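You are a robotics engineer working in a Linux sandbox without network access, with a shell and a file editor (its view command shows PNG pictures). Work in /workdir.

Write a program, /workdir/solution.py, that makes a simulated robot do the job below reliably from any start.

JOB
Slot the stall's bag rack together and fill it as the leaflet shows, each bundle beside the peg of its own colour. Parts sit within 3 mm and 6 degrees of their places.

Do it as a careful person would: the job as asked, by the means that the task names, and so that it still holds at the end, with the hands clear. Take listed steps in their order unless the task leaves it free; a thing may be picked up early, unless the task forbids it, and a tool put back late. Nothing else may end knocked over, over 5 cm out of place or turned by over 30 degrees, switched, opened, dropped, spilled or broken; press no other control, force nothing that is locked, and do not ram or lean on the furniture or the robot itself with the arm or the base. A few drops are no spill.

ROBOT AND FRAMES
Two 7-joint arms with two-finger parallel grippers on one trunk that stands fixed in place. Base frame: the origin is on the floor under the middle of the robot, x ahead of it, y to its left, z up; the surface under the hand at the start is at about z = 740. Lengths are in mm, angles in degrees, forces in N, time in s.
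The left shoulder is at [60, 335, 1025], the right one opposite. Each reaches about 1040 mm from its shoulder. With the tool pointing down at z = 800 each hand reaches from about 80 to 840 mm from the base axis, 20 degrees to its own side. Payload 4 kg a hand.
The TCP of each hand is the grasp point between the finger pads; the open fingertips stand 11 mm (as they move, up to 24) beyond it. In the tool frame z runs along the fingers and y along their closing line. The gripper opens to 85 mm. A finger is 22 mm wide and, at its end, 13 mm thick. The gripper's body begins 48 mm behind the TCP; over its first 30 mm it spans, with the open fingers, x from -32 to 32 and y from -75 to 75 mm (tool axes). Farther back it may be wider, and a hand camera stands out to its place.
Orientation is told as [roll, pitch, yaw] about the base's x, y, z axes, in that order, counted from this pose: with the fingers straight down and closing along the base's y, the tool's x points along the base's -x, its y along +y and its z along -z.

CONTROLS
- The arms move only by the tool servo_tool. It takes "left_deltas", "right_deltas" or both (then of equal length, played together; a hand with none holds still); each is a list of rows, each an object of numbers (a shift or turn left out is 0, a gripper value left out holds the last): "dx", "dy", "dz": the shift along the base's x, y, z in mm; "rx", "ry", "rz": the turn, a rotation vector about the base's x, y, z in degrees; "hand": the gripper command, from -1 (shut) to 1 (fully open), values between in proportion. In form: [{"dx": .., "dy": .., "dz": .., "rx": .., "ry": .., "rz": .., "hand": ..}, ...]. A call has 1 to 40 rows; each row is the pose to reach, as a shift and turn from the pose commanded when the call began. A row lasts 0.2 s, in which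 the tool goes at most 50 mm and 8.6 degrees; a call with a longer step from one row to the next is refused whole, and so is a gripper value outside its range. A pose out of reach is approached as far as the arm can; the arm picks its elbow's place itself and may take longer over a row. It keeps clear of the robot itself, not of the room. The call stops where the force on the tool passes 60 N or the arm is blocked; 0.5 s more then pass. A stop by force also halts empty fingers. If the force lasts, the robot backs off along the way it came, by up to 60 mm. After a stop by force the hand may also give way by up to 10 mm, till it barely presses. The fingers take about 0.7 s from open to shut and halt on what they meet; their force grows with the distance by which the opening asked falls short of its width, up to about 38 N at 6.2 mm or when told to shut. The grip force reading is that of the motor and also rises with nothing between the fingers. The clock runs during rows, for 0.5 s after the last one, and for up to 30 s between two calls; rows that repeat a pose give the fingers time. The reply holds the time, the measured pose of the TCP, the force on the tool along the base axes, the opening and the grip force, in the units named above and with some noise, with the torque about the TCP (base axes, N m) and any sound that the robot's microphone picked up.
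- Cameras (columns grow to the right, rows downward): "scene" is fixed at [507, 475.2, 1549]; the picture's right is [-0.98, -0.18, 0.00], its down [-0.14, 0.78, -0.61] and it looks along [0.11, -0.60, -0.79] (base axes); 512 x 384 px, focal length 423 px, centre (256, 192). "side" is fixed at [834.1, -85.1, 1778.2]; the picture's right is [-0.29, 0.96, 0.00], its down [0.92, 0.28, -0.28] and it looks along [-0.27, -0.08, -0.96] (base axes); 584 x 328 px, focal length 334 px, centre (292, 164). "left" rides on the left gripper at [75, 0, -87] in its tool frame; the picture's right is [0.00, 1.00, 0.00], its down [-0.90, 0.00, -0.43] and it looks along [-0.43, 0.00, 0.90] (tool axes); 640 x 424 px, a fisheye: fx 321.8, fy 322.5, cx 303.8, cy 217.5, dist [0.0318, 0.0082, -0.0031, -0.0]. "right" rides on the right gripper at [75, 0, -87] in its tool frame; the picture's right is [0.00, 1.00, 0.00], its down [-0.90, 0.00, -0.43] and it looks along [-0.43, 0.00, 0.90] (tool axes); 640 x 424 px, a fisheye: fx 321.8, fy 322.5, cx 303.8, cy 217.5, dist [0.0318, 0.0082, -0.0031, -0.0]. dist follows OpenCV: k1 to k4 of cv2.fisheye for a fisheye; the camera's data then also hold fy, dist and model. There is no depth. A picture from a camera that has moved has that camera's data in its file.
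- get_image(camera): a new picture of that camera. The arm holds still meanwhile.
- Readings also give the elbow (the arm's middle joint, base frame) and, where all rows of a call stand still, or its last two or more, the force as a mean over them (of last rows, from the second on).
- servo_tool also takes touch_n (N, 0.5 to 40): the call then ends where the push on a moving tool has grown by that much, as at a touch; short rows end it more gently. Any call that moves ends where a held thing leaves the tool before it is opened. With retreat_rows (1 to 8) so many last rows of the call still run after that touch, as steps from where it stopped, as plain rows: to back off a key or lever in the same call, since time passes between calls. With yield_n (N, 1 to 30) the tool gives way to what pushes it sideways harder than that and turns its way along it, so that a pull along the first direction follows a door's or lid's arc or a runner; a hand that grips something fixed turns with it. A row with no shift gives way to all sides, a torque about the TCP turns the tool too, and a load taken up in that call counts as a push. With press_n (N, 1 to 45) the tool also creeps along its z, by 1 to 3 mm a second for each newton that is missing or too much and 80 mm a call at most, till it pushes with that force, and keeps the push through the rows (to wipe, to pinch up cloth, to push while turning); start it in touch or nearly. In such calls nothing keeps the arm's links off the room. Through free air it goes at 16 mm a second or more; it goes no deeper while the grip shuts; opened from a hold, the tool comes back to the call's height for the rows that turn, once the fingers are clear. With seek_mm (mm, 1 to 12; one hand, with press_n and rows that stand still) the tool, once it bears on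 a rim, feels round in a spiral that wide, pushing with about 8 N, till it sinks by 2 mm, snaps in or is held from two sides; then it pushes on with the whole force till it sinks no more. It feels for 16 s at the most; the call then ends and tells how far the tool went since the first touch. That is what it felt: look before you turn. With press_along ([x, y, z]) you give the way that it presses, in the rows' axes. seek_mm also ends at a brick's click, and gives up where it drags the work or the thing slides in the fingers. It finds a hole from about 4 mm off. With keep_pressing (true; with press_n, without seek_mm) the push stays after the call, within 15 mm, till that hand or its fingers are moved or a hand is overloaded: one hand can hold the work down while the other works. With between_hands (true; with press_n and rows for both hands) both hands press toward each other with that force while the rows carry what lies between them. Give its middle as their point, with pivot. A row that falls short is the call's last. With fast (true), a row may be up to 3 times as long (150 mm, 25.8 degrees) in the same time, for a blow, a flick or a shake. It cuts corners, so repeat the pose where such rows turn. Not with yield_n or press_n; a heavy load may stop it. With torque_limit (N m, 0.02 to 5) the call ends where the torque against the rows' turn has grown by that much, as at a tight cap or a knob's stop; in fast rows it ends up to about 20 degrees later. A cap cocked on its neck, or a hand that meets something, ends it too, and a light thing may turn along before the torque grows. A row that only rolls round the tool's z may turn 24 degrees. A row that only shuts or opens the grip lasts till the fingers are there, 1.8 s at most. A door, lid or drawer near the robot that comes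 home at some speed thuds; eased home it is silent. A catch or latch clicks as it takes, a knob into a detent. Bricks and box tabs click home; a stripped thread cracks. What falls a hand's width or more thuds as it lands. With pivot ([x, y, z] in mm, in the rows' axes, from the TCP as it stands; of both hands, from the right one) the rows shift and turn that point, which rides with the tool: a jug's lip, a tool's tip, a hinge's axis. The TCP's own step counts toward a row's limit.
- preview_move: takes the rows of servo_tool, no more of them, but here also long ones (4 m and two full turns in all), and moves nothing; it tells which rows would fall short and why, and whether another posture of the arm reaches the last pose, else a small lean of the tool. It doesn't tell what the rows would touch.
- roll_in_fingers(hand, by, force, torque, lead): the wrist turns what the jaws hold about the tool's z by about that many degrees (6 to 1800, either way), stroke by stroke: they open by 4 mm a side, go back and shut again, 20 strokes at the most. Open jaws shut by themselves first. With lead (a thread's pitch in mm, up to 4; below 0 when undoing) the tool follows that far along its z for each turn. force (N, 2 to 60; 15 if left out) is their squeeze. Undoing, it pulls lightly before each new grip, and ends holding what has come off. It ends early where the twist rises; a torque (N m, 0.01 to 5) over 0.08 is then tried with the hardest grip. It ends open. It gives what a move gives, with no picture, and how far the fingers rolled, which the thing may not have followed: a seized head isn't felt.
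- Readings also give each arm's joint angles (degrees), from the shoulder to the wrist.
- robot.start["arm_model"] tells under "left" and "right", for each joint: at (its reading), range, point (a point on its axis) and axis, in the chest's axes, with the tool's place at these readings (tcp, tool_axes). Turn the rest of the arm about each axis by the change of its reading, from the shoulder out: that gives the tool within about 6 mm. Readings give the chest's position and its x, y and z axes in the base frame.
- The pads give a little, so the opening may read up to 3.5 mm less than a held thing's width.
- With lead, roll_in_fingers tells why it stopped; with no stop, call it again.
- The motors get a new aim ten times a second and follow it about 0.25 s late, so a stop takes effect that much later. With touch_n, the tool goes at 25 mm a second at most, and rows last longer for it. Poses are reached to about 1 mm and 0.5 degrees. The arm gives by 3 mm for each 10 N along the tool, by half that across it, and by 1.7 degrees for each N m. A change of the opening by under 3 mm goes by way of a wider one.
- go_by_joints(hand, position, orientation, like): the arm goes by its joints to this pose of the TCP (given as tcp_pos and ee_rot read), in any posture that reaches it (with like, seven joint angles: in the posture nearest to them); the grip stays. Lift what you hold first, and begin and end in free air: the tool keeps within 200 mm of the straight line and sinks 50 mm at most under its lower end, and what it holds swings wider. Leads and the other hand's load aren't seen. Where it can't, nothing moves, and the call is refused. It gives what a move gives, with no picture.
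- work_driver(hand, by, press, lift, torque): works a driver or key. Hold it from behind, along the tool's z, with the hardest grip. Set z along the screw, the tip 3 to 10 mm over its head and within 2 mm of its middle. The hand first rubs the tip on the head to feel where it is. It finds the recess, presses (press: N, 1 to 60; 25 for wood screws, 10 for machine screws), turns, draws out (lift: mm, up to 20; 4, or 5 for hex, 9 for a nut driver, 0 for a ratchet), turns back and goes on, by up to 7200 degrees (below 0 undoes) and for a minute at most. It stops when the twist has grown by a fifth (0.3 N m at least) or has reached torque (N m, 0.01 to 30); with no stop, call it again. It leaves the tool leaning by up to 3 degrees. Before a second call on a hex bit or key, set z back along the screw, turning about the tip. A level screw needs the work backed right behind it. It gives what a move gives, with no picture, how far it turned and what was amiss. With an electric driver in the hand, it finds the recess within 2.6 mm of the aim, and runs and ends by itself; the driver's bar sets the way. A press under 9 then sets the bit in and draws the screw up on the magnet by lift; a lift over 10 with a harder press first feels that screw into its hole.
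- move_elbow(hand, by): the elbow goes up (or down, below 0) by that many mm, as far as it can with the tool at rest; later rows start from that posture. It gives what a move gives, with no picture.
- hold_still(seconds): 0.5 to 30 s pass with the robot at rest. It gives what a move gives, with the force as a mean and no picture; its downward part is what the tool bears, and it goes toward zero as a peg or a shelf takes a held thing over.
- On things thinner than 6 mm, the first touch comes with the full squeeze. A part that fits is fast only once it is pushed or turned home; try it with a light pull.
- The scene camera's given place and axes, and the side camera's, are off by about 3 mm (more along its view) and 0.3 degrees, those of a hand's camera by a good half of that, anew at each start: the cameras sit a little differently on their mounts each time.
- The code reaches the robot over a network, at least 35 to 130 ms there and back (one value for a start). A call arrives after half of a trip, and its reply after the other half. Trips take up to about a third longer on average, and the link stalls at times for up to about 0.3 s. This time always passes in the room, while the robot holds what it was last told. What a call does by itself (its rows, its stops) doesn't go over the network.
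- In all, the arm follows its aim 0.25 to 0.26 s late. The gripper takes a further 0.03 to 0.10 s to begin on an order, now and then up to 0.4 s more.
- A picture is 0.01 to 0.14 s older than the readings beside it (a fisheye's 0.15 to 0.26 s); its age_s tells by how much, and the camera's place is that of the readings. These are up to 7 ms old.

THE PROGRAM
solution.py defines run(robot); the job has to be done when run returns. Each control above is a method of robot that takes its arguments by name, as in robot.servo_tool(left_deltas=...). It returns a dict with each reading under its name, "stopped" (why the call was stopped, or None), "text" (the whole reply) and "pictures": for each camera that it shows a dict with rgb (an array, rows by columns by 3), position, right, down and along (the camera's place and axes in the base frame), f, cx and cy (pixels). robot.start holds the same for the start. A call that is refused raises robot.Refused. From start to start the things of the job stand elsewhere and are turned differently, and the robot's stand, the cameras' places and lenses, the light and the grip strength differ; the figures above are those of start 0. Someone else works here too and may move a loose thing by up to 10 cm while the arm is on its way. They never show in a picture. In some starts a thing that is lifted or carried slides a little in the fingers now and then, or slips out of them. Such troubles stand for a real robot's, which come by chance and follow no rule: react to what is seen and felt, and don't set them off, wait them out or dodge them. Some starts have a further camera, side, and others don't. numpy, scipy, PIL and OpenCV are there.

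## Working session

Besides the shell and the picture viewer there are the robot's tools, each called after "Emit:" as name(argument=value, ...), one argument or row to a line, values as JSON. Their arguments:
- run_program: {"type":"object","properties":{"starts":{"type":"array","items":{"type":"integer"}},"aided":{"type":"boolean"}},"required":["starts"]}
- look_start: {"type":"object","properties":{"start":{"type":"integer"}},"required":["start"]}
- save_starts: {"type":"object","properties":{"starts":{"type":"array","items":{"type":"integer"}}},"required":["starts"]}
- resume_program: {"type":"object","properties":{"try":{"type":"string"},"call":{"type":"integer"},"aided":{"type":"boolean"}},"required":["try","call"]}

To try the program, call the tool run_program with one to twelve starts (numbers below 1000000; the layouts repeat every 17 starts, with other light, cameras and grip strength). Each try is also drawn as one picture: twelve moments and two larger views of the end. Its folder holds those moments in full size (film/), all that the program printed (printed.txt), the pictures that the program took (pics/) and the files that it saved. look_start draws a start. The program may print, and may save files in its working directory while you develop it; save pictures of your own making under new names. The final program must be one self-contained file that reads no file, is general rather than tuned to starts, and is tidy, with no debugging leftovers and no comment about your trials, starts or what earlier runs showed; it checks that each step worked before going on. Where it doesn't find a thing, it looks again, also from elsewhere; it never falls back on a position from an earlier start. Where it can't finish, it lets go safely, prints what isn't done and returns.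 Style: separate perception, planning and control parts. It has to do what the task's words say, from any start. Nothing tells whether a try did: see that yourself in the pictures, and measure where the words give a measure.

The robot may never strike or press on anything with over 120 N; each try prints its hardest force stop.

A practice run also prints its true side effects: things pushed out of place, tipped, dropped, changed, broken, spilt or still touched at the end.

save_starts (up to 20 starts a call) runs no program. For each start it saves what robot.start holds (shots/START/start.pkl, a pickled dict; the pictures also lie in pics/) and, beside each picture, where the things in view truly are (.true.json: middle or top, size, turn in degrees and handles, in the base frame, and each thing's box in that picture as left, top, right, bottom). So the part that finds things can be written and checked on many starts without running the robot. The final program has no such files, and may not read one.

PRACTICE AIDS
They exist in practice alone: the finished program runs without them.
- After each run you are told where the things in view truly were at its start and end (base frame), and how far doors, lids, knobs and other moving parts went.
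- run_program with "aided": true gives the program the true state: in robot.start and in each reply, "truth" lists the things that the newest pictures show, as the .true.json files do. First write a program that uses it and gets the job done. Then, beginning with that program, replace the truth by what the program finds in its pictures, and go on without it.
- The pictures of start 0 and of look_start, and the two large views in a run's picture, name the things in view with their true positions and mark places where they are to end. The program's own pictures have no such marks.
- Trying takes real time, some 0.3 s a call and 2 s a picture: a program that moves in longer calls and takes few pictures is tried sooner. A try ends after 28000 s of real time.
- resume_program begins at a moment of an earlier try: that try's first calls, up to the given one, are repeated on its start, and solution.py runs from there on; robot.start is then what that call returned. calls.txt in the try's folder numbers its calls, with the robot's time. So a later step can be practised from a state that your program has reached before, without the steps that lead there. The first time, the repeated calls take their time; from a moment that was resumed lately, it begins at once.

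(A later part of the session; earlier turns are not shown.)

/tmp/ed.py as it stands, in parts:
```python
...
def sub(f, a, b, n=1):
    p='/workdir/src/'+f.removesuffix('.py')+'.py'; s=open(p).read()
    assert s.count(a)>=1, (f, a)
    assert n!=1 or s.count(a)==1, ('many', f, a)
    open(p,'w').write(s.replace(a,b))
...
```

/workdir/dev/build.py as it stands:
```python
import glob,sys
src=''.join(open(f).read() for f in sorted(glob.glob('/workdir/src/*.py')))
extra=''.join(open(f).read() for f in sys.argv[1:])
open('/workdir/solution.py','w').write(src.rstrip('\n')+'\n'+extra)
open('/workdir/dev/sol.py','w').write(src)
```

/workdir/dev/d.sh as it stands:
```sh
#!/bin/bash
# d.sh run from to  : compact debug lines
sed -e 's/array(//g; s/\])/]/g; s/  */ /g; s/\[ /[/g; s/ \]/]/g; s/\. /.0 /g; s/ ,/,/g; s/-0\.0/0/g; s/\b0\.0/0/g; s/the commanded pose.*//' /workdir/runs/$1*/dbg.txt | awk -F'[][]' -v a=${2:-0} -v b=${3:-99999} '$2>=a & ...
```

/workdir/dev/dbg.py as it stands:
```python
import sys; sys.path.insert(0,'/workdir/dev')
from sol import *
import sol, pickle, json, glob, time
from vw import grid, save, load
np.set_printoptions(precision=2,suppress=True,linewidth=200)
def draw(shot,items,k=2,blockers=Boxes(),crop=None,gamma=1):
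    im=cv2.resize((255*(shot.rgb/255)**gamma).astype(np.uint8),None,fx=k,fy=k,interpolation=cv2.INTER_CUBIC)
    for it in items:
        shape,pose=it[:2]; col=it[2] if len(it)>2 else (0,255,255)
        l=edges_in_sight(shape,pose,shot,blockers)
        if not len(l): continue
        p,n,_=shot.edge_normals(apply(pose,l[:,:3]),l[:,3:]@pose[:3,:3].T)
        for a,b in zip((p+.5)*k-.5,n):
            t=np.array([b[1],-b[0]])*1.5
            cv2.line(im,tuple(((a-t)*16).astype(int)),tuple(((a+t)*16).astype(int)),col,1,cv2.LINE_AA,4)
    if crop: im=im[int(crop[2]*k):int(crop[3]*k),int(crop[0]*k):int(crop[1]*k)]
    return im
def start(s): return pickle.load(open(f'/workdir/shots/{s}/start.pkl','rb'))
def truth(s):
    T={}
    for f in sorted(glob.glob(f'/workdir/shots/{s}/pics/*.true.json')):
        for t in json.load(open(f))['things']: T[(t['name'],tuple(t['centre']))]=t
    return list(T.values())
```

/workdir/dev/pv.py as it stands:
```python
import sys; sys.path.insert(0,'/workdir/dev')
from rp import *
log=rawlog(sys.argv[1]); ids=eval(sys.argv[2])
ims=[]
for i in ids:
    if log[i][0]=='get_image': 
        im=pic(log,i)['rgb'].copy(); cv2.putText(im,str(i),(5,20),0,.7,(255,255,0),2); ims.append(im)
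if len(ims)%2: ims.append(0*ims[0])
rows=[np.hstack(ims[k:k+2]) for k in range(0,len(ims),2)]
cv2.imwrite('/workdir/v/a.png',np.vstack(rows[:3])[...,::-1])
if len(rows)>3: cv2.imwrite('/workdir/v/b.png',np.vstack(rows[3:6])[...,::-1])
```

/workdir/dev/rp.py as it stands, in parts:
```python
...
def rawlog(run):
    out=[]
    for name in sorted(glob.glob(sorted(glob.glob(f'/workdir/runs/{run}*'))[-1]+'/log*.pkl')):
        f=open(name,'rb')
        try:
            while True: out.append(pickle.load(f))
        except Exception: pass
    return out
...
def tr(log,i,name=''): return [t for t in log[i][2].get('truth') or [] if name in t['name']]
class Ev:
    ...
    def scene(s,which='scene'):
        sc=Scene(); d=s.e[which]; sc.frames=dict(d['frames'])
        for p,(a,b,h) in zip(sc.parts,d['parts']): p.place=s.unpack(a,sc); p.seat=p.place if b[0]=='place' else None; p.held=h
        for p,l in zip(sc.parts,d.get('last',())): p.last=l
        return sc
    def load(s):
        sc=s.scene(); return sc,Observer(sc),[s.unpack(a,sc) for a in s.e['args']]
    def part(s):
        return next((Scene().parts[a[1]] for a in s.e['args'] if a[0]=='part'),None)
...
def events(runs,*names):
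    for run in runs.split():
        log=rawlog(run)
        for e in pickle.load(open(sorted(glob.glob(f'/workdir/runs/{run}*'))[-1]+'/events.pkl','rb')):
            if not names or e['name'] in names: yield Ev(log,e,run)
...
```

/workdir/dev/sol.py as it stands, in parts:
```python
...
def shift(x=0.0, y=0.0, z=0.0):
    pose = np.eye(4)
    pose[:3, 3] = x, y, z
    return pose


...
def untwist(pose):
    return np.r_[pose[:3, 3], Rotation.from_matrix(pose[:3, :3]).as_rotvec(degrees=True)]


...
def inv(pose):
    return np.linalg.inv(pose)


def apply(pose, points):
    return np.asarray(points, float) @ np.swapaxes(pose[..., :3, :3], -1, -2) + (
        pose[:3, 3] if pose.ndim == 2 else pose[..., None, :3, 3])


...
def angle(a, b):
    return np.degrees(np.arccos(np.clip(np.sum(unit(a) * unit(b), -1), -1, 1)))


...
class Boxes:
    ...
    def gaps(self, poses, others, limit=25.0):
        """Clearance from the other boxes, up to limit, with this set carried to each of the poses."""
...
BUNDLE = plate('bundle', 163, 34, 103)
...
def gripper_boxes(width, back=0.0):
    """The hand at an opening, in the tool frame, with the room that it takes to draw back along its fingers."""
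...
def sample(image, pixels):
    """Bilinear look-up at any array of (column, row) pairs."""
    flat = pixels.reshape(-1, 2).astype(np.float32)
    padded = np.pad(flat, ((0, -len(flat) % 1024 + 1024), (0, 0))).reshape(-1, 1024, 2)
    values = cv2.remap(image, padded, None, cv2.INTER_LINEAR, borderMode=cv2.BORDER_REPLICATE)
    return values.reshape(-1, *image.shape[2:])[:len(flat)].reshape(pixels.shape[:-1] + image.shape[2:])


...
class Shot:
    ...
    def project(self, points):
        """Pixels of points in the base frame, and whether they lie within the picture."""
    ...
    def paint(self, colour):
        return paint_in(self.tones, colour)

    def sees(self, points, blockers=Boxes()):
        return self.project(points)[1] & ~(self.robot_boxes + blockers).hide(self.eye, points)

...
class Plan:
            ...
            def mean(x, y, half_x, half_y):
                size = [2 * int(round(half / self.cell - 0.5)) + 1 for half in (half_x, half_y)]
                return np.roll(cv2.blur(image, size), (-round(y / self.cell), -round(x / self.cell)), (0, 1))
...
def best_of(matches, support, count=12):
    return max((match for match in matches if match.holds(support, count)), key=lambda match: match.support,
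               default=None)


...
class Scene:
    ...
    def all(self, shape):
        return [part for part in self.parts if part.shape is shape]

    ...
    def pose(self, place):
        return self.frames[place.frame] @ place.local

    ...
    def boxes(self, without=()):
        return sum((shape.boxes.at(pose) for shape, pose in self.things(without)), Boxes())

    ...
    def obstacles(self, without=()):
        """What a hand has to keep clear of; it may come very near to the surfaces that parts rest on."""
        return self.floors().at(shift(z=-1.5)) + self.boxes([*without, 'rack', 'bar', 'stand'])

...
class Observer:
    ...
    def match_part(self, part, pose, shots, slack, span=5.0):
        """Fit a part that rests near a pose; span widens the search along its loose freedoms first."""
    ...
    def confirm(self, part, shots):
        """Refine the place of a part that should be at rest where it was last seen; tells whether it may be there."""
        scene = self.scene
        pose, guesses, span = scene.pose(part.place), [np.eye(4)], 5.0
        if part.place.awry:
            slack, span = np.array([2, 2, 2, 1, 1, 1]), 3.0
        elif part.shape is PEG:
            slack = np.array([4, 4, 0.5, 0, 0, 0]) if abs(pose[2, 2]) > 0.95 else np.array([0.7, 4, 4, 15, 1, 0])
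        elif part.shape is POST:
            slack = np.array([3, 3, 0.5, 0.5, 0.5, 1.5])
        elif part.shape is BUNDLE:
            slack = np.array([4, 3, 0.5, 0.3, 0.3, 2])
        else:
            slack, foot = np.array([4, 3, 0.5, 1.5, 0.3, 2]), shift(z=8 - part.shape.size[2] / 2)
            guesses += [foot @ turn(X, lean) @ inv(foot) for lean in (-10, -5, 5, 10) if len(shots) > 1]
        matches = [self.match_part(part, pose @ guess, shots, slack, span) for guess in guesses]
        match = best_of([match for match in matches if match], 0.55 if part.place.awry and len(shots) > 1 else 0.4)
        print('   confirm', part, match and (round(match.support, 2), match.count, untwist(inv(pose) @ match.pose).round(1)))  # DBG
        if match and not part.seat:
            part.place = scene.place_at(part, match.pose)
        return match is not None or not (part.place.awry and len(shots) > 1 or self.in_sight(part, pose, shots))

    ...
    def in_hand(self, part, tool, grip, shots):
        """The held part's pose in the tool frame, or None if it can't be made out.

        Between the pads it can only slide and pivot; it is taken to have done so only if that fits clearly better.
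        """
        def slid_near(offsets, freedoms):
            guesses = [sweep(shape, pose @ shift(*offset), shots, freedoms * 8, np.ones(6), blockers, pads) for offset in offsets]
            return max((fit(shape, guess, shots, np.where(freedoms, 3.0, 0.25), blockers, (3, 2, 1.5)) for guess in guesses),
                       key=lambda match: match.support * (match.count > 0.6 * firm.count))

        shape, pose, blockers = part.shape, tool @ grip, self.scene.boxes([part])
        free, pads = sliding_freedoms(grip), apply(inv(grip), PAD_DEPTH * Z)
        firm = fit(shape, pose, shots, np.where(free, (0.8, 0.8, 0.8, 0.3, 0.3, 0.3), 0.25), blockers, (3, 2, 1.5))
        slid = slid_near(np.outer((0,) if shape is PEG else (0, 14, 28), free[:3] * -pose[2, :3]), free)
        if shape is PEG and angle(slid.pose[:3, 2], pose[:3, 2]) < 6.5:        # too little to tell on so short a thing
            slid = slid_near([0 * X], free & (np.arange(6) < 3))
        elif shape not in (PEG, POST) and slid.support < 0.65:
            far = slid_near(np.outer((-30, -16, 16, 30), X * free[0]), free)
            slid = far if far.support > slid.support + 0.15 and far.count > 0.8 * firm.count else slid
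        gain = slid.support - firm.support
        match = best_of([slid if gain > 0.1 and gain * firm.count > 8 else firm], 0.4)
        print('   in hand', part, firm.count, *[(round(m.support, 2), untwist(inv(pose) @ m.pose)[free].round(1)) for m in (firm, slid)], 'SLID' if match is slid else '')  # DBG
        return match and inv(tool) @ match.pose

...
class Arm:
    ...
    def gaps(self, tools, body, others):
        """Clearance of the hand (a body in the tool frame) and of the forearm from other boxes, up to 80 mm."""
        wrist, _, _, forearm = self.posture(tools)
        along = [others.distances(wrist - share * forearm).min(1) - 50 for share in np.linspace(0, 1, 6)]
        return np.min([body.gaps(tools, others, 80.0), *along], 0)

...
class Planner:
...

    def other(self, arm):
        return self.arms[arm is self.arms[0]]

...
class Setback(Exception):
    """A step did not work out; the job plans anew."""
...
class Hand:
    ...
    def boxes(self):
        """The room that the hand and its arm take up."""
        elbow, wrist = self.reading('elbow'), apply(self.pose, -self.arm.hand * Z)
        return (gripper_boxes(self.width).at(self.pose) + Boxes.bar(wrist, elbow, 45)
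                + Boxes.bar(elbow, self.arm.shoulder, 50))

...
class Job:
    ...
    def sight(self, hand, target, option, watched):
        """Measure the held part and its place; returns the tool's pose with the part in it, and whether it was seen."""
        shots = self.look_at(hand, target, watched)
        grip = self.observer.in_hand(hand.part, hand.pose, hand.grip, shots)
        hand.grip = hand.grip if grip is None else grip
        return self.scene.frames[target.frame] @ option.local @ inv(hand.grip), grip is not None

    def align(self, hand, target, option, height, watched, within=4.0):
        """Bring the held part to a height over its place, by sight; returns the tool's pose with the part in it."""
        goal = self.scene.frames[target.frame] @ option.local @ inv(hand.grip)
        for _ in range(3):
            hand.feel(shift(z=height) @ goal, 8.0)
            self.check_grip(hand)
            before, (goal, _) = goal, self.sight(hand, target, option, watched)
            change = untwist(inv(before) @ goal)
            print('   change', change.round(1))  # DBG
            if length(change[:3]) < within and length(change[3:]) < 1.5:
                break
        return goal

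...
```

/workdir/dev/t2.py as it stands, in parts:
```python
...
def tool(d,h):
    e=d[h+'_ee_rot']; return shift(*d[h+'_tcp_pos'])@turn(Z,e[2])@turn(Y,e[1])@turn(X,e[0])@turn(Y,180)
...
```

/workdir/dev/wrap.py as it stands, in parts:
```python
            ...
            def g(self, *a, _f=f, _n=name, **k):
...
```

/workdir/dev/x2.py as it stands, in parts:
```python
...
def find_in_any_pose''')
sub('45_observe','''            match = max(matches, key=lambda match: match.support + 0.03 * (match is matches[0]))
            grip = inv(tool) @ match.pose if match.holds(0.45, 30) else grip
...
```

```bash
cd /workdir/dev; export OMP_NUM_THREADS=1; cat ed.py; cat > /tmp/e.py <<'E'
from ed import *
sub('55_plan','''    def other(self, arm):
''','''    def leaves_room(self, part, tool, width):
        """Whether the hand that holds a part stays clear of all else at a pose."""
        return gripper_boxes(width).gaps(tool[None], self.scene.obstacles([part]))[0] > -0.5

    def other(self, arm):
''')
sub('70_job','''            change = untwist(inv(before) @ goal)
''','''            if not self.planner.leaves_room(hand.part, shift(z=option.drop) @ goal, hand.span):
                raise Setback(f'the {hand.part} has shifted too far in the fingers')
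            change = untwist(inv(before) @ goal)
''')
sub('45_observe','''        match = best_of([match for match in matches if match], 0.55 if part.place.awry and len(shots) > 1 else 0.4)
''','''        match = best_of([match for match in matches if match], 0.55 if part.place.awry and len(shots) > 1 else 0.4)
        if match and match.support < 0.65 and part.shape is BUNDLE and not part.place.awry and not part.seat:
            along = [self.match_part(part, pose @ shift(x), shots, slack) for x in range(-110, 111, 10)]
            match = best_of([moved for moved in along if moved], match.support + 0.12) or match
''')
sub('45_observe','''            far = slid_near(np.outer((-30, -16, 16, 30), X * free[0]), free)
''','''            offsets = np.arange(15, 80 if shape is BUNDLE else 35, 15)
            far = slid_near(np.outer([*-offsets, *offsets], X * free[0]), free)
''')
E
python3 /tmp/e.py 2>&1 || (cp /tmp/e.py ./_e.py && python3 _e.py); python3 build.py wrap.py
cat > cb.py <<'E'
from rp import *
import builtins
for e in events(sys.argv[1],'confirm','in_hand'):
    p=e.part()
    if p.shape is not BUNDLE: continue
    sc,ob,args=e.load()
    if e.name=='confirm' and len(args[1])>1: continue
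    if e.name=='in_hand' and not ('128' in e.run and 405<e.i<425): continue
    lines=[]; sol.print=lambda *a,**k: lines.append(' '.join(map(str,a)))
    t=time.time(); getattr(ob,e.name)(*args); t=time.time()-t
    if t>0.4: print(e.run,e.i,round(t,1),lines)
E
python3 cb.py "023_start127 023_start128 023_start130 023_start149 023_start123 023_start131 021_start119 021_start120 021_start121 021_start122 021_start124 021_start125 021_start132" | cut -c1-200; W=170 ./d.sh 023_start123 | grep -B14 -A22 "green bundle is not where" | cut -c1-170
```

```text
import sys
def sub(f, a, b, n=1):
    p='/workdir/src/'+f.removesuffix('.py')+'.py'; s=open(p).read()
    assert s.count(a)>=1, (f, a)
    assert n!=1 or s.count(a)==1, ('many', f, a)
    open(p,'w').write(s.replace(a,b))
def between(f, a, b, new):
    """replace from the start of a up to (not including) b"""
    p='/workdir/src/'+f.removesuffix('.py')+'.py'; s=open(p).read()
    i=s.index(a); j=s.index(b,i+1) if b else len(s)
    open(p,'w').write(s[:i]+new+s[j:])
023_start127 460 2.0 ['   confirm green bundle (0.62, 63, array([ 0.3, -0.3, -0. , -0. , -0. , -0.7]))']
023_start128 399 2.2 ['   confirm red bundle (0.61, 56, array([-91.7,  -4.5,  -0.1,   0. ,   0. ,  -0. ]))']
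023_start128 411 7.9 ['   in hand red bundle 149 (0.47, array([-0.2, -1.4, -0.2])) (0.81, array([-69.1,  -2.6,   0.2])) SLID']
023_start128 414 6.6 ['   in hand red bundle 150 (0.47, array([ 0. , -0.7, -0.1])) (0.81, array([-69.2,  -0.9,   0. ])) SLID']
023_start128 417 6.8 ['   in hand red bundle 124 (0.47, array([ 0.3, -0. ,  0.2])) (0.69, array([-69.7,   2.5,   2.2])) SLID']
023_start128 420 6.7 ['   in hand red bundle 124 (0.44, array([-0.1, -0.3,  0.2])) (0.67, array([-70.4,   3.1,   2.7])) SLID']
023_start128 423 6.5 ['   in hand red bundle 121 (0.36, array([ 0.6, -0.4,  0.2])) (0.68, array([-71.5,   6.2,   4.9])) SLID']
023_start128 567 3.0 ['   confirm green bundle (0.6, 109, array([-2.1, -0.2, -0.1, -0.3, -0. ,  0.7]))']
023_start128 636 2.2 ['   confirm orange bundle (0.57, 51, array([67.4,  0. , -0. ,  0. , -0. ,  0.3]))']
023_start123 26 2.1 ['   confirm red bundle (0.59, 61, array([-1.2, -0.8, -0.2, -0. , -0. ,  0.3]))']
023_start123 49 2.2 ['   confirm orange bundle (0.52, 63, array([-1. ,  0.4, -0.1, -0. , -0. , -0.3]))']
023_start123 582 1.9 ['   confirm red bundle (0.48, 60, array([ 0.1,  0.5, -0.1,  0. ,  0. ,  0.2]))']
023_start123 609 2.9 ['   confirm green bundle (0.63, 121, array([-0.7, -2.1, -0.2,  0.1, -0. , -0.1]))']
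023_start123 663 2.1 ['   confirm green bundle (0.49, 65, array([-0.5,  0.4, -0.1, -0. , -0. ,  0.6]))']
023_start123 689 2.1 ['   confirm purple bundle (0.44, 63, array([-0.5,  0.2, -0.1,  0. , -0. , -0.4]))']
023_start123 721 2.1 ['   confirm orange bundle (0.51, 68, array([ 0.3,  1.4, -0.2, -0. , -0. ,  0.2]))']
021_start120 666 2.0 ['   confirm purple bundle (0.52, 60, array([ 0.6,  0.8, -0.1, -0. , -0. ,  0.2]))']
021_start122 427 1.9 ['   confirm green bundle (0.64, 47, array([ 0.2,  0.2, -0.1, -0. ,  0. , -0.8]))']
021_start125 640 1.9 ['   confirm green bundle (0.6, 57, array([ 0.2,  0.2,  0. ,  0. , -0. ,  0.2]))']
[609] confirm green bundle (0.63, 121, [-0.7, -2.1, -0.2, 0.1, 0, -0.1])
[612] sounded [-0.5 0.2 10.0 -0.2 0 -0.2] 6.2
[614] servo right [-0.7 -2.2 -4.8 0 0.3 0.2] [-2.5 0.1 5.7] 
[614] width 38.4
[621] examine green bundle 21 (0.39, 161, [-8.8, -11.8, -1.4, -20.4, 9.3, -3.4]) (0.38, 162, [-8.8, 11.8, 1.4, -20.4, -9.3, 3.4])
[621] MOVE green bundle right ('table', [580.0, -240.0, 792.0], (0, np.float64(0))) pad [0 -1.0 31.] [0 -0.4 -0.9] 0 t 1310.1
[626] in hand green bundle 175 (0.41, [0.3, 0.5, -0.]) (0.46, [-1.3, -12.9, 1.1]) 
[626] change [0.3 0 0.5 -0.1 0 -0.]
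[629] in hand green bundle 173 (0.39, [0.4, 1.1, -0.]) (0.46, [0.6, 2.0, -0.4]) 
[629] change [0 0 0 0 0 -0.]
[631] servo right [0.4 -5.6 -16.2 -0.2 0.2 -0.1] [0.8 -1.0 -3.3] stopped in row 4 (right hand): the force on the tool changed by as much as was asked; the 
[631] short 5.1 [0.3 -0.5 5.1]
[633] in hand green bundle 178 (0.35, [0.1, 0.8, -0.1]) (0.43, [-2.1, -21.1, 0.1]) 
[633] home False [-0.5 0.7 5.1 0.2 0.2 -0.]
[637] Setback: the green bundle is not where it was put
[661] confirm post (0.73, 135, [-1.6, 0.2, 0.1, 0.1, 0.2, -0.9])
[661] confirm post (0.74, 125, [-0.3, -0.8, -0.2, -0.5, 0.2, 0.4])
[661] confirm sign (0.76, 203, [0.5, -0.1, 0.5, 0, 0, 0.])
[661] confirm purple bundle (0.68, 861, [0.3, -0.5, -2.0, 0.6, 0, 0.1])
[661] confirm orange bundle (0.82, 244, [-0.2, -1.8, -0.1, 0.2, 0.1, 0.1])
[661] missing [] ['table', 'rack', 'leaflet', 'bar', 'stand']
[661] MOVE green bundle right pick ('rack', [0, 24.0, 52.0], (0, np.float64(04))) pad [0 0 36.] [0 0 -1.] 9 t 1386.3
[663] confirm green bundle (0.49, 65, [-0.5, 0.4, -0.1, 0, 0, 0.6])
[666] width 33.9
[672] register [(0.88, 381, [-0.4, -1.7, -0.1, -0.1]), (0.87, 545, [0.4, -0.8, 0.2, -0.2])]
[672] in hand green bundle 164 (0.8, [1.7, -2.0, -0.1]) (0.81, [2.3, -2.8, -0.1]) 
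[672] change [1.9 -1.8 -2.0 -0.2 0.1 0.2]
[675] register [(0.88, 334, [0, 0.2, 0.3, -0.]), (0.86, 525, [0.7, 1.0, 0.3, -0.1])]
[675] in hand green bundle 159 (0.85, [0, 0.1, -0.]) (0.87, [-0.1, 0.5, -0.2]) 
[675] change [0 0 -0.2 -0.2 0 -0.]
[678] register [(0.86, 297, [-0.7, 0.5, 0.6, 0.]), (0.85, 454, [0.6, 0.7, 0, -0.1])]
[678] in hand green bundle 97 (0.71, [-0.2, 0.2, -0.1]) (0.74, [0.3, 0.9, -0.9]) 
[678] change [0.5 0.4 -0.3 -0.1 0.1 -0.]
[680] servo right [-1.4 0 -12.2 -0.1 -0.2 0.3] [0.1 0.1 -2.] stopped in row 7 (right hand): the force on the tool changed by as much as was asked; the 
[680] short 0.2 [-0.7 -1.4 0.2]
[682] register [(0.91, 277, [1.6, -0.7, 0.1, 0.]), (0.86, 449, [1.2, 0.3, -0.4, -0.1])]
[682] in hand green bundle 101 (0.74, [0, 0.1, -0.1]) (0.72, [0.3, 0.5, -0.6]) 
```

```bash
cd /workdir/dev; export OMP_NUM_THREADS=1; sed -n 1,58p ../src/30_vision.py; grep -n "def find_upright_bundle" -A42 ../src/35_find.py; cat > cb2.py <<'E'
from rp import *
ims=[]
for run,ids in (('023_start128',(399,636)),('023_start123',(663,689,721,582))):
  for e in events(run,'confirm'):
    if e.i in ids and e.part().shape is BUNDLE:
        sc,ob,(p,shots)=e.load(); ims.append(draw(shots[0],[(BUNDLE,sc.pose(p.place))],k=1))
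cv2.imwrite('/workdir/v/a.png',np.vstack([np.hstack(ims[k:k+2]) for k in range(0,6,2)])[...,::-1])
E
python3 cb2.py
```

```text
# ======================================================================================================
# Perception: pictures and model fitting
# ======================================================================================================

def sample(image, pixels):
    """Bilinear look-up at any array of (column, row) pairs."""
    flat = pixels.reshape(-1, 2).astype(np.float32)
    padded = np.pad(flat, ((0, -len(flat) % 1024 + 1024), (0, 0))).reshape(-1, 1024, 2)
    values = cv2.remap(image, padded, None, cv2.INTER_LINEAR, borderMode=cv2.BORDER_REPLICATE)
    return values.reshape(-1, *image.shape[2:])[:len(flat)].reshape(pixels.shape[:-1] + image.shape[2:])


def tones_of(rgb):
    """Log red over green, log blue over green and log brightness, each counted from the table's."""
    logs = np.log(cv2.GaussianBlur(rgb, (0, 0), 0.7) + 8)
    tones = np.dstack([logs[..., 0] - logs[..., 1], logs[..., 2] - logs[..., 1], logs.max(2)])
    few, table = tones[::4, ::4].reshape(-1, 3), np.array([0.08, -0.17, 5.15])
    for reach in (0.16, 0.09):
        near = (length(few[:, :2] - table[:2]) < reach) & (abs(few[:, 2] - table[2]) < 0.45)
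        if near.mean() > 0.04:
            table = np.median(few[near], 0)
    tones[..., 2] += 0.2 * ramp(rgb.max(2), 245, 253)                  # clipped pixels are brighter than they read
    return (tones - table).astype(np.float32)


def ramp(values, zero, one):
    return np.clip((values - zero) / (one - zero), 0, 1).astype(np.float32)


def paint_in(tones, colour, faint=False):
    """How likely tones are to show a paint; faint also accepts it mixed with white."""
    hue, least, gloss = PAINTS[colour]
    off_hue = abs(wrap(np.degrees(np.arctan2(tones[..., 1], tones[..., 0])) - hue))
    saturation = length(tones[..., :2])
    vivid = ramp(saturation + gloss * tones[..., 2], least - 0.07, least + 0.07)
    if faint:
        vivid = ramp(saturation, 0.07, 0.15) * ramp(tones[..., 2], -0.15, 0.05)
    return ramp(off_hue, 32, 22) * vivid * ramp(tones[..., 2], -1.6, -1.3)


class Shot:
    """One picture, with its camera and the parts of the robot that stand in its way."""

    def __init__(self, picture, robot_boxes=Boxes(), pose=None):
        self.rgb = np.asarray(picture['rgb'], np.uint8)
        self.focal = np.array([picture['f'], picture.get('fy', picture['f'])], float)
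        self.centre = np.array([picture['cx'], picture['cy']], float)
        self.fisheye = np.array(picture['dist'], float) if picture.get('model') == 'fisheye' else None
        if pose is None:
            axes = np.stack([picture['right'], picture['down'], picture['along']], 1)
            pose = shift(*picture['position']) @ turn(Rotation.from_matrix(axes).as_rotvec(degrees=True))
        self.pose = pose
        apart = robot_boxes.distances(self.eye[None])[0] > 12
        self.robot_boxes = Boxes(robot_boxes.poses[apart], robot_boxes.halves[apart])
        tone = cv2.GaussianBlur(np.log(np.float32(self.rgb) + 40), (0, 0), 0.6)
        tone += 1.5 * (tone - tone.mean(2, keepdims=True))             # wood differs from wood more in hue than in light
        gx, gy = (cv2.Sobel(tone, cv2.CV_32F, dx, 1 - dx, scale=0.125) for dx in (1, 0))
134:def find_upright_bundle(colour, shots, area, blockers):
135-    """A bundle that stands on its long edge, from the band across its tinted top."""
136-    def score(band, tint):
137-        return (band(0, 0, 14, 16) - 0.25 * (band(-21, 0, 4, 15) + band(21, 0, 4, 15))
138-                + np.minimum(tint(-49, 0, 32, 15), tint(49, 0, 32, 15))
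139-                - 0.25 * (tint(0, -25, 80, 4) + tint(0, 25, 80, 4)) - 0.1 * (tint(-89, 0, 4, 15) + tint(89, 0, 4, 15)))
140-
141-    plan = Plan(area, TABLE + BUNDLE.size[2], 3.0)
142-    band = plan.blend(shots, lambda shot: shot.paint(colour))
143-    tint = plan.blend(shots, lambda shot: paint_in(cv2.GaussianBlur(shot.tones, (0, 0), 2.0), colour, faint=True))
144-    pose, = plan.search([band, tint], score, np.arange(0, 180, 4.0), 1, 60)
145-    return best_of([settle(BUNDLE, pose @ shift(z=-BUNDLE.size[2] / 2), shots, blockers)], 0.3, 40)
146-
147-
148-def find_stored_plates(shape, colour, count, shots, area, blockers, yaws=np.arange(0, 180, 2.0)):
149-    """Plates that stand on edge in their stand, from the bright lines of their top edges."""
150-    def score(lines):
151-        half = shape.size[0] / 2
152-        return (lines(0, 0, half, 3) - 0.7 * np.maximum(lines(0, -8, half, 3), lines(0, 8, half, 3))
153-                - 0.1 * (lines(-half - 6, 0, 5, 3) + lines(half + 6, 0, 5, 3)))
154-
155-    def bright(shot):
156-        others = np.maximum(shot.paint('orange'), shot.covered(blockers)) if colour == 'wood' else 0
157-        return (shot.paint(colour) * (1 - others) * np.exp(shot.tones[..., 2])).astype(np.float32)
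158-
159-    plan = Plan(area, TABLE + STAND_FLOOR + shape.size[2], 2.0)
160-    poses = plan.search([plan.blend(shots, bright)], score, yaws, count, (200, 24))
161-    poses = [pose @ shift(z=-shape.size[2] / 2) for pose in poses]
162-    neighbours = [shape.boxes.at(pose) for pose in poses]
163-    matches = [settle(shape, pose, shots, sum(neighbours[:i] + neighbours[i + 1:], blockers))
164-               for i, pose in enumerate(poses)]
165-    return [match for match in matches if match.holds(0.4, 30)]
166-
167-
168-def table_map(shots, known):
169-    """Points of the table, each with its distance from the table's edge and from anything unknown."""
170-    def bare(shot):
171-        return ramp(length(shot.tones[..., :2]), 0.13, 0.09) * ramp(abs(shot.tones[..., 2] + 0.12), 0.45, 0.35)
172-
173-    plan = Plan(WORKSPACE, TABLE, 5.0)
174-    points = plan.points.reshape(-1, 3)
175-    taken = (known.distances(points + Z).min(1) < 12).reshape(plan.points.shape[:2])
176-    free = cv2.medianBlur(np.uint8((plan.blend(shots, bare, known) > 0.55) | taken), 5)
```

View /workdir/v/a.png

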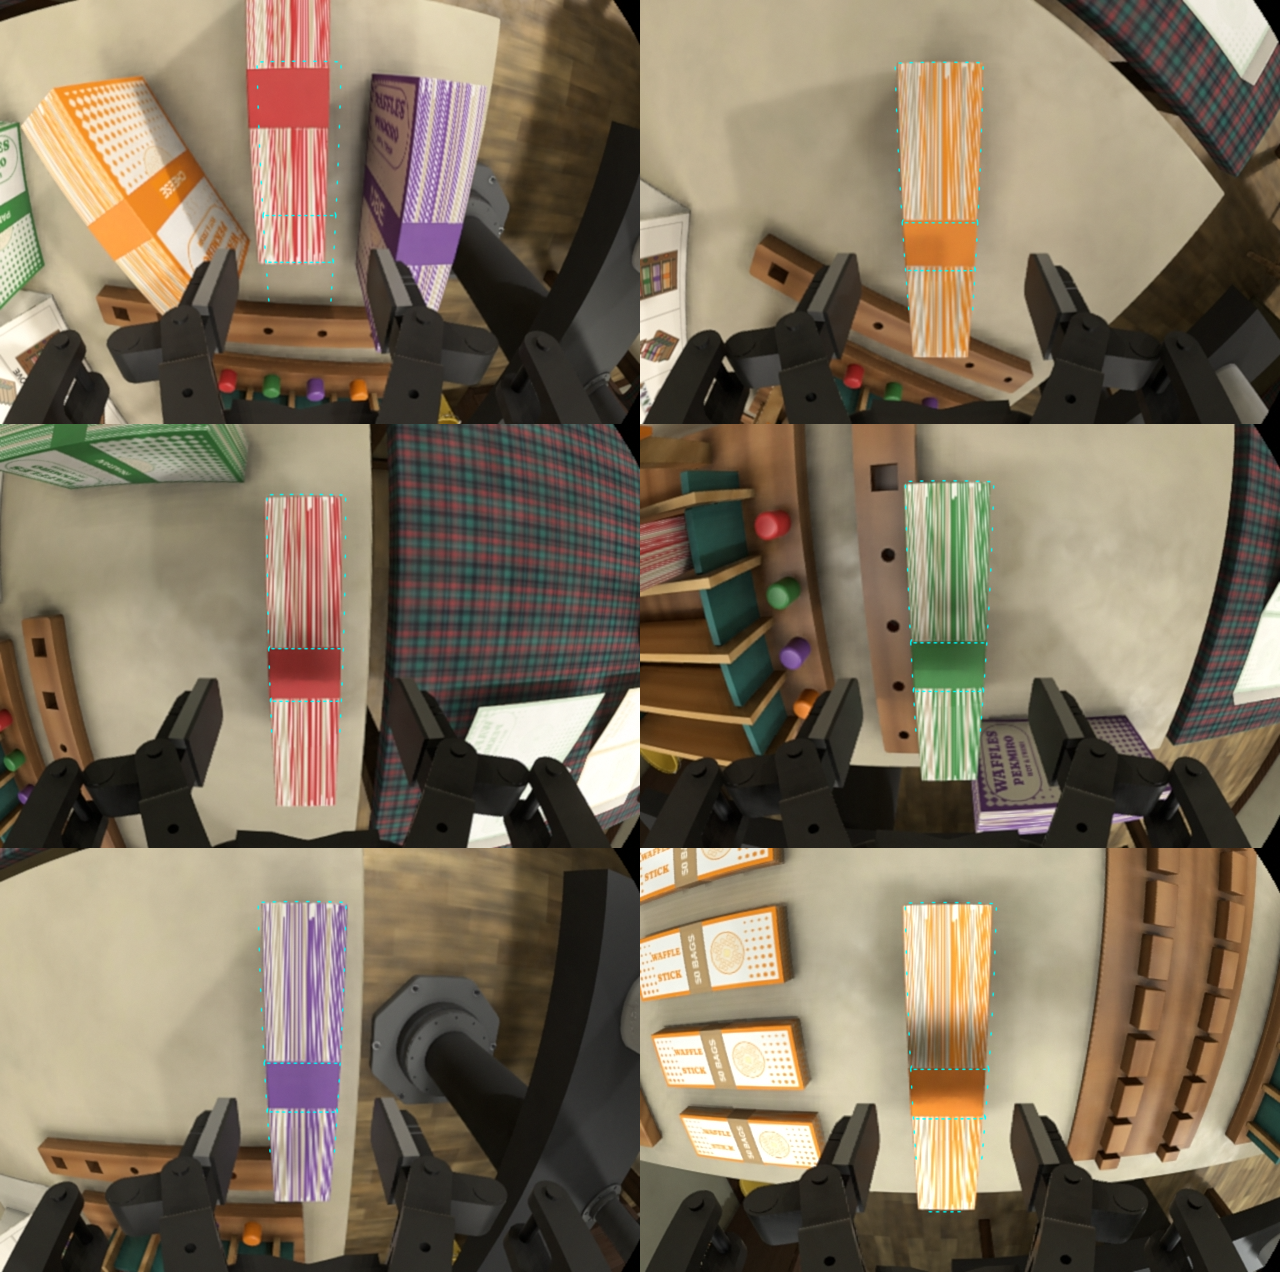

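```bash
cd /workdir/dev; export OMP_NUM_THREADS=1; cat > cb3.py <<'E'
from rp import *
def band(colour,pose,shots,blockers):
    pts=apply(pose,[(x,y,51.5) for x in np.linspace(-8,8,5) for y in np.linspace(-12,12,17)])
    v=np.concatenate([sample(s.paint(colour),s.project(pts[s.sees(pts,blockers)])[0]) for s in shots])
    return round(float(v.mean()),2) if len(v)>30 else None
good=[];bad=[]
for e in events(sys.argv[1],'confirm'):
    p=e.part()
    if p.shape is not BUNDLE: continue
    sc,ob,(p,shots)=e.load()
    if len(shots)>1 or p.place.awry: continue
    af=e.scene('after'); q=af.parts[sc.parts.index(p)]; pose=af.pose(q.place); bl=sc.boxes([p])
    b=band(p.colour,pose,shots,bl); good.append((b,p.colour,e.run[-3:],e.i))
    bad+=[(band(p.colour,pose@shift(x),shots,bl) or 0,p.colour,x) for x in (-60,-30,30,60)]
print(len(good),sorted(good,key=lambda g:g[0] or -1)[:12]); print(sorted(bad,reverse=True)[:12])
E
python3 cb3.py "023_start127 023_start128 023_start130 023_start149 023_start123 023_start131 021_start119 021_start120 021_start121 021_start122 021_start124 021_start125 021_start132 $(cd ../runs; ls -d 020_* 019_*|tr '\n' ' ')"
```

```text
132 [(0.0, 'purple', '132', 566), (0.16, 'red', '128', 399), (0.34, 'red', '124', 419), (0.34, 'orange', '132', 592), (0.96, 'orange', '106', 662), (0.99, 'orange', '127', 535), (1.0, 'red', '127', 425), (1.0, 'green', '127', 460), (1.0, 'purple', '127', 494), (1.0, 'green', '128', 567), (1.0, 'purple', '128', 605), (1.0, 'orange', '128', 636)]
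[(0.82, 'red', 60), (0.72, 'red', -60), (0.59, 'purple', 60), (0.54, 'purple', -30), (0.53, 'purple', 60), (0.52, 'purple', 30), (0.52, 'orange', 60), (0.51, 'purple', -60), (0.5, 'purple', 60), (0.5, 'purple', 60), (0.5, 'orange', 60), (0.49, 'purple', 30)]
```

```bash
cd /workdir/dev; export OMP_NUM_THREADS=1; W=150 ./d.sh 021_start132 562 596 | grep -v register| cut -c1-150 | head -24; W=150 ./d.sh 021_start124 417 432 | grep -v register | cut -c1-150; cat > cb2.py <<'E'
from rp import *
ims=[]
for run,ids in (('021_start132',(566,592)),('021_start124',(419,)),('023_start128',(399,))):
  for e in events(run,'confirm'):
    if e.i in ids and e.part().shape is BUNDLE:
        sc,ob,(p,shots)=e.load(); ims.append(draw(shots[0],[(BUNDLE,sc.pose(p.place))],k=1))
cv2.imwrite('/workdir/v/a.png',np.vstack([np.hstack(ims[k:k+2]) for k in range(0,4,2)])[...,::-1])
E
python3 cb2.py
```

```text
[564] verify green bundle 0.61 170 [4.7 1.3 -0.7 1.4 -0.4 0.1]
[564] OFF green bundle [4.7 1.3 -0.7 1.4 -0.4 0.1]
[564] Setback: the green bundle does not sit right
[564] MOVE purple bundle right pick ('rack', [0, -24.0, 52.0], np.float64(36.0)) pad [0 0 32.] [0 0 -1.] 20 t 1169.3
[566] confirm purple bundle None
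[566] Setback: the purple bundle is not where it was
[589] confirm post (0.82, 17, [1.2, 0.3, 0, 0, 0, -0.1])
[589] confirm post (0.87, 39, [0.1, 0.5, 0, 0, 0, 0.])
[589] confirm sign (0.77, 124, [0.2, -0.2, 0, 0, -0.1, -0.3])
[589] confirm green bundle (0.84, 236, [0.1, 1.3, -0.5, -0.1, 0, 0.1])
[589] confirm orange bundle (0.79, 824, [0.1, 0.1, -0.3, 0.1, -0.2, 0.2])
[589] missing [] ['table', 'rack', 'leaflet', 'bar', 'stand']
[589] MOVE orange bundle right pick None pad [-72.0 0 37.] [0.9 0 -0.4] 41 t 1216.8
[592] confirm orange bundle (0.79, 43, [-0.8, 0.3, 0.1, 0, 0.1, 1.])
[595] sounded [-0.3 -0.1 9.2 -0.2 0.1 -0.2] 6.2
[417] verify sign 0.9 157 [-0.4 0 1.0 0 0 -0.1]
[417] MOVE red bundle right pick ('rack', [0, 72.0, 52.0], np.float64(30.0)) pad [0 0 32.] [0 0 -1.] 20 t 909.5
[419] confirm red bundle None
[419] Setback: the red bundle is not where it was
```

View /workdir/v/a.png

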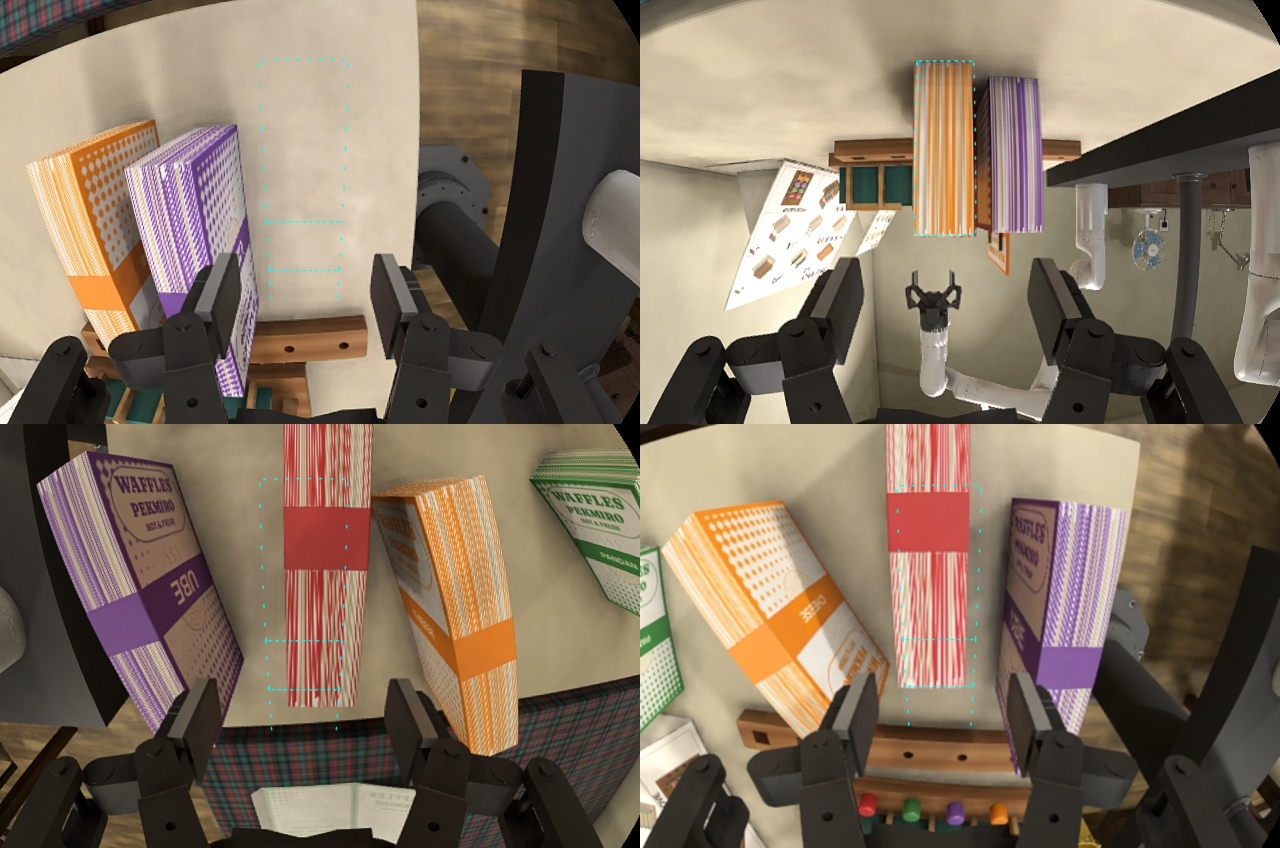

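```bash
cd /workdir/dev; export OMP_NUM_THREADS=1; cat > _e.py <<'E'
from ed import *
sub('45_observe','''        match = best_of([match for match in matches if match], 0.55 if part.place.awry and len(shots) > 1 else 0.4)
        if match and match.support < 0.65 and part.shape is BUNDLE and not part.place.awry and not part.seat:
            along = [self.match_part(part, pose @ shift(x), shots, slack) for x in range(-110, 111, 10)]
            match = best_of([moved for moved in along if moved], match.support + 0.12) or match
''','''        match = best_of([match for match in matches if match], 0.55 if part.place.awry and len(shots) > 1 else 0.4)
        if part.shape is BUNDLE and not part.place.awry:               # its stripes make edges wherever it is slid to
            band = band_share(part.colour, match.pose if match else pose, shots, scene.boxes([part]))
            print('   band', band)  # DBG
            if band is not None and (band < 0.7 or match is None):
                return band > 0.9
''')
sub('35_find','''def find_stored_plates(''','''def band_share(colour, pose, shots, blockers):
    """How much colour there is where an upright bundle's band should cross its top; None if that is out of sight."""
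    points = apply(pose, [(x, y, BUNDLE.size[2] / 2) for x in np.linspace(-8, 8, 5) for y in np.linspace(-12, 12, 17)])
    shares = []
    for shot in shots:
        seen = points[shot.sees(points, blockers)]
        if len(seen) > 30 and angle(shot.eye - seen[0], Z) < 50:
            shares.append(sample(shot.paint(colour), shot.project(seen)[0]).mean())
    return float(np.median(shares)) if shares else None


def find_stored_plates(''')
E
python3 _e.py; python3 build.py wrap.py; cat > cb.py <<'E'
from rp import *
res=[]
for e in events(sys.argv[1],'confirm','recheck'):
    if e.name=='confirm' and e.part().shape is not BUNDLE: continue
    sc,ob,args=e.load()
    lines=[]; sol.print=lambda *a,**k: lines.append(a)
    if e.name=='confirm': r=ob.confirm(*args); res.append((lines[0][1] if 'band' in lines[0][0] else 'awry',r,len(args[1]),e.run[-3:],e.i))
    else:
        for p in sc.all(BUNDLE):
            if p.place and not p.seat:
                lines.clear(); r=ob.confirm(p,args[0]); res.append((lines[0][1] if 'band' in lines[0][0] else 'awry',r,len(args[0]),e.run[-3:],e.i,p.colour))
print(len(res)); print([r for r in res if not isinstance(r[0],float) or r[0]<0.95 or not r[1]])
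E
python3 cb.py "023_start127 023_start128 023_start130 023_start149 023_start123 023_start134 021_start119 021_start120 021_start121 021_start122 021_start124 021_start125 021_start132"
```

```text
180
[(0.15747958421707153, False, 1, '128', 399), (0.12755069136619568, False, 11, '128', 517, 'red'), ('awry', True, 1, '128', 527), (None, True, 11, '123', 661, 'orange'), (0.3420763313770294, False, 1, '124', 419), (0.0, False, 1, '132', 566), (None, True, 1, '132', 592)]
```

```bash
cd /workdir/dev; export OMP_NUM_THREADS=1; W=170 ./d.sh 023_start123 605 614 | cut -c1-170; grep -h "MOVE green bundle" ../runs/0{18,19,20,21,23}_*/dbg.txt | grep -v "'rack', \[0.0, 24.0, 52.0\].*\[-\? *0. *-\? *0. -1.\]" | cut -c1-170 | head -30; python3 - <<'E'
from rp import *
log=rawlog('023_start123')
for i in range(608,638):
    t=tr(log,i,'green bag')
    if t: print(i,t[0]['centre'],t[0].get('tilt'),t[0].get('turn'))
    if log[i][0]!='get_image': print(i,log[i][2]['right_tcp_pos'],log[i][2]['right_ee_rot'],log[i][2]['right_width'])
E
python3 pv.py 023_start123 "[609,620,621,632,633,637]"
```

```text
[606] register [(0.93, 430, [0.1, -0.3, -0.2, -0.1]), (0.85, 428, [2.5, 0.7, -0.2, -0.4])]
[606] verify red bundle 0.78 157 [-1.1 0 -0.1 0 0 0.1]
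[606] MOVE green bundle right pick None pad [0 -1.0 32.] [0 -0.4 -0.9] 14 t 1268.0
[609] confirm green bundle (0.63, 121, [-0.7, -2.1, -0.2, 0.1, 0, -0.1])
[612] sounded [-0.5 0.2 10.0 -0.2 0 -0.2] 6.2
[614] servo right [-0.7 -2.2 -4.8 0 0.3 0.2] [-2.5 0.1 5.7] 
[614] width 38.4
[895] MOVE green bundle right pick  ('table', [720.0, -400.0, 792.0], 0.0) pad [-0.  0. 32.] [ 0.  0. -1.] 0 t 1946.7
[577] MOVE green bundle right pick  ('rack', [0.0, 24.0, 52.0], np.float64(36.0)) pad [21.  0. 32.] [-0.2  0.  -1. ] 24 t 1260.2
[770] MOVE green bundle right pick  None pad [ 0. -1. 32.] [ 0.  -0.4 -0.9] 14 t 1767.4
[602] MOVE green bundle right pick  None pad [ 0. -1. 32.] [ 0.  -0.4 -0.9] 14 t 1351.1
[414] MOVE green bundle right pick  ('rack', [0.0, 24.0, 52.0], np.float64(36.0)) pad [ 1.  0. 32.] [-0.2  0.  -1. ] 21 t 840.5
[612] MOVE green bundle right pick  ('rack', [0.0, 24.0, 52.0], np.float64(39.0)) pad [-1.  0. 32.] [ 0.4  0.  -0.9] 24 t 1314.8
[641] MOVE green bundle right pick  ('rack', [0.0, 24.0, 52.0], np.float64(39.0)) pad [ 1.  0. 32.] [-0.4  0.  -0.9] 24 t 1366.0
[425] MOVE green bundle right pick  ('rack', [0.0, 24.0, 52.0], np.float64(33.0)) pad [-18.   0.  38.] [-0.6  0.  -0.8] 40 t 812.1
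[638] MOVE green bundle right pick  ('rack', [0.0, 24.0, 52.0], np.float64(39.0)) pad [ 1.  0. 32.] [-0.4  0.  -0.9] 24 t 1557.4
[606] MOVE green bundle right pick  None pad [ 0. -1. 32.] [ 0.  -0.4 -0.9] 14 t 1268.0
[621] MOVE green bundle right   ('table', [580.0, -240.0, 792.0], (0.0, np.float64(0.0))) pad [ 0. -1. 31.] [-0.  -0.4 -0.9] 0 t 1310.1
[565] MOVE green bundle right pick  None pad [ 0. -0. 32.] [ 0.  -0.2 -1. ] 13 t 1229.2
608 [871.0, -288.0, 791.0] 0 None
608 [840.1, -283.9, 900.5] [-21.3, -0.2, 84.7] 68.5
609 [871.0, -288.0, 791.0] 0 None
610 [871.0, -288.0, 791.0] 0 None
610 [844.2, -285.2, 899.0] [-20.9, 0.2, 83.9] 68.5
611 [871.0, -288.0, 791.0] 0 None
611 [867.8, -287.8, 840.6] [-20.8, 0.1, 84.5] 68.5
612 [871.0, -288.0, 791.0] 0 None
612 [871.3, -286.7, 828.2] [-20.8, 0.2, 84.5] 68.5
613 [871.0, -288.0, 791.0] 0 None
613 [869.8, -288.5, 835.2] [-20.8, 0.1, 84.5] 68.5
614 [879.0, -288.0, 794.0] 10 None
614 [870.1, -287.1, 839.7] [-20.8, 0.3, 84.2] 38.4
615 [888.0, -289.0, 797.0] 21 None
615 [870.5, -288.2, 843.1] [-21.1, 0.0, 84.1] 34.0
616 [888.0, -290.0, 889.0] 21 None
616 [868.8, -287.3, 935.0] [-21.2, 0.3, 84.0] 34.0
617 [607.0, -49.0, 1031.0] 21 None
617 [590.5, -45.3, 1076.9] [-21.2, 0.3, 84.0] 34.0
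618 [607.0, -49.0, 1031.0] 21 None
618 [590.6, -45.4, 1076.9] [-21.2, 0.3, 84.0] 34.0
619 [607.0, -49.0, 1031.0] 21 None
619 [590.6, -45.4, 1076.9] [-21.4, 0.2, 84.0] 34.0
620 [607.0, -49.0, 1031.0] 21 None
621 [607.0, -49.0, 1031.0] 21 None
622 [579.0, -228.0, 840.0] 20 None
622 [579.5, -244.6, 886.4] [-20.9, 0.2, -180.1] 34.0
623 [579.0, -228.0, 840.0] 20 None
623 [579.5, -244.7, 886.4] [-21.0, 0.2, 180.0] 34.0
624 [579.0, -228.0, 840.0] 21 None
624 [579.5, -245.4, 886.1] [-21.2, 0.0, -179.5] 34.0
625 [579.0, -228.0, 840.0] 21 None
626 [579.0, -228.0, 840.0] 21 None
627 [579.0, -228.0, 805.0] 21 None
627 [579.4, -245.5, 849.8] [-21.1, -0.1, 180.1] 34.0
628 [579.0, -228.0, 805.0] 21 None
629 [579.0, -228.0, 805.0] 21 None
630 [580.0, -228.0, 796.0] 20 None
630 [581.2, -244.4, 842.8] [-20.7, 0.3, 180.0] 34.0
631 [581.0, -228.0, 794.0] 20 None
631 [580.4, -244.9, 840.4] [-20.7, 0.3, 180.0] 34.0
632 [581.0, -227.0, 794.0] 20 None
633 [581.0, -228.0, 794.0] 20 None
634 [581.0, -229.0, 794.0] 22 None
634 [580.6, -244.9, 840.5] [-20.7, 0.3, 180.0] 39.5
635 [581.0, -209.0, 791.0] 0 None
635 [581.2, -245.5, 884.9] [-20.7, 0.3, 180.0] 39.5
636 [581.0, -209.0, 791.0] 0 None
637 [581.0, -209.0, 791.0] 0 None
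```

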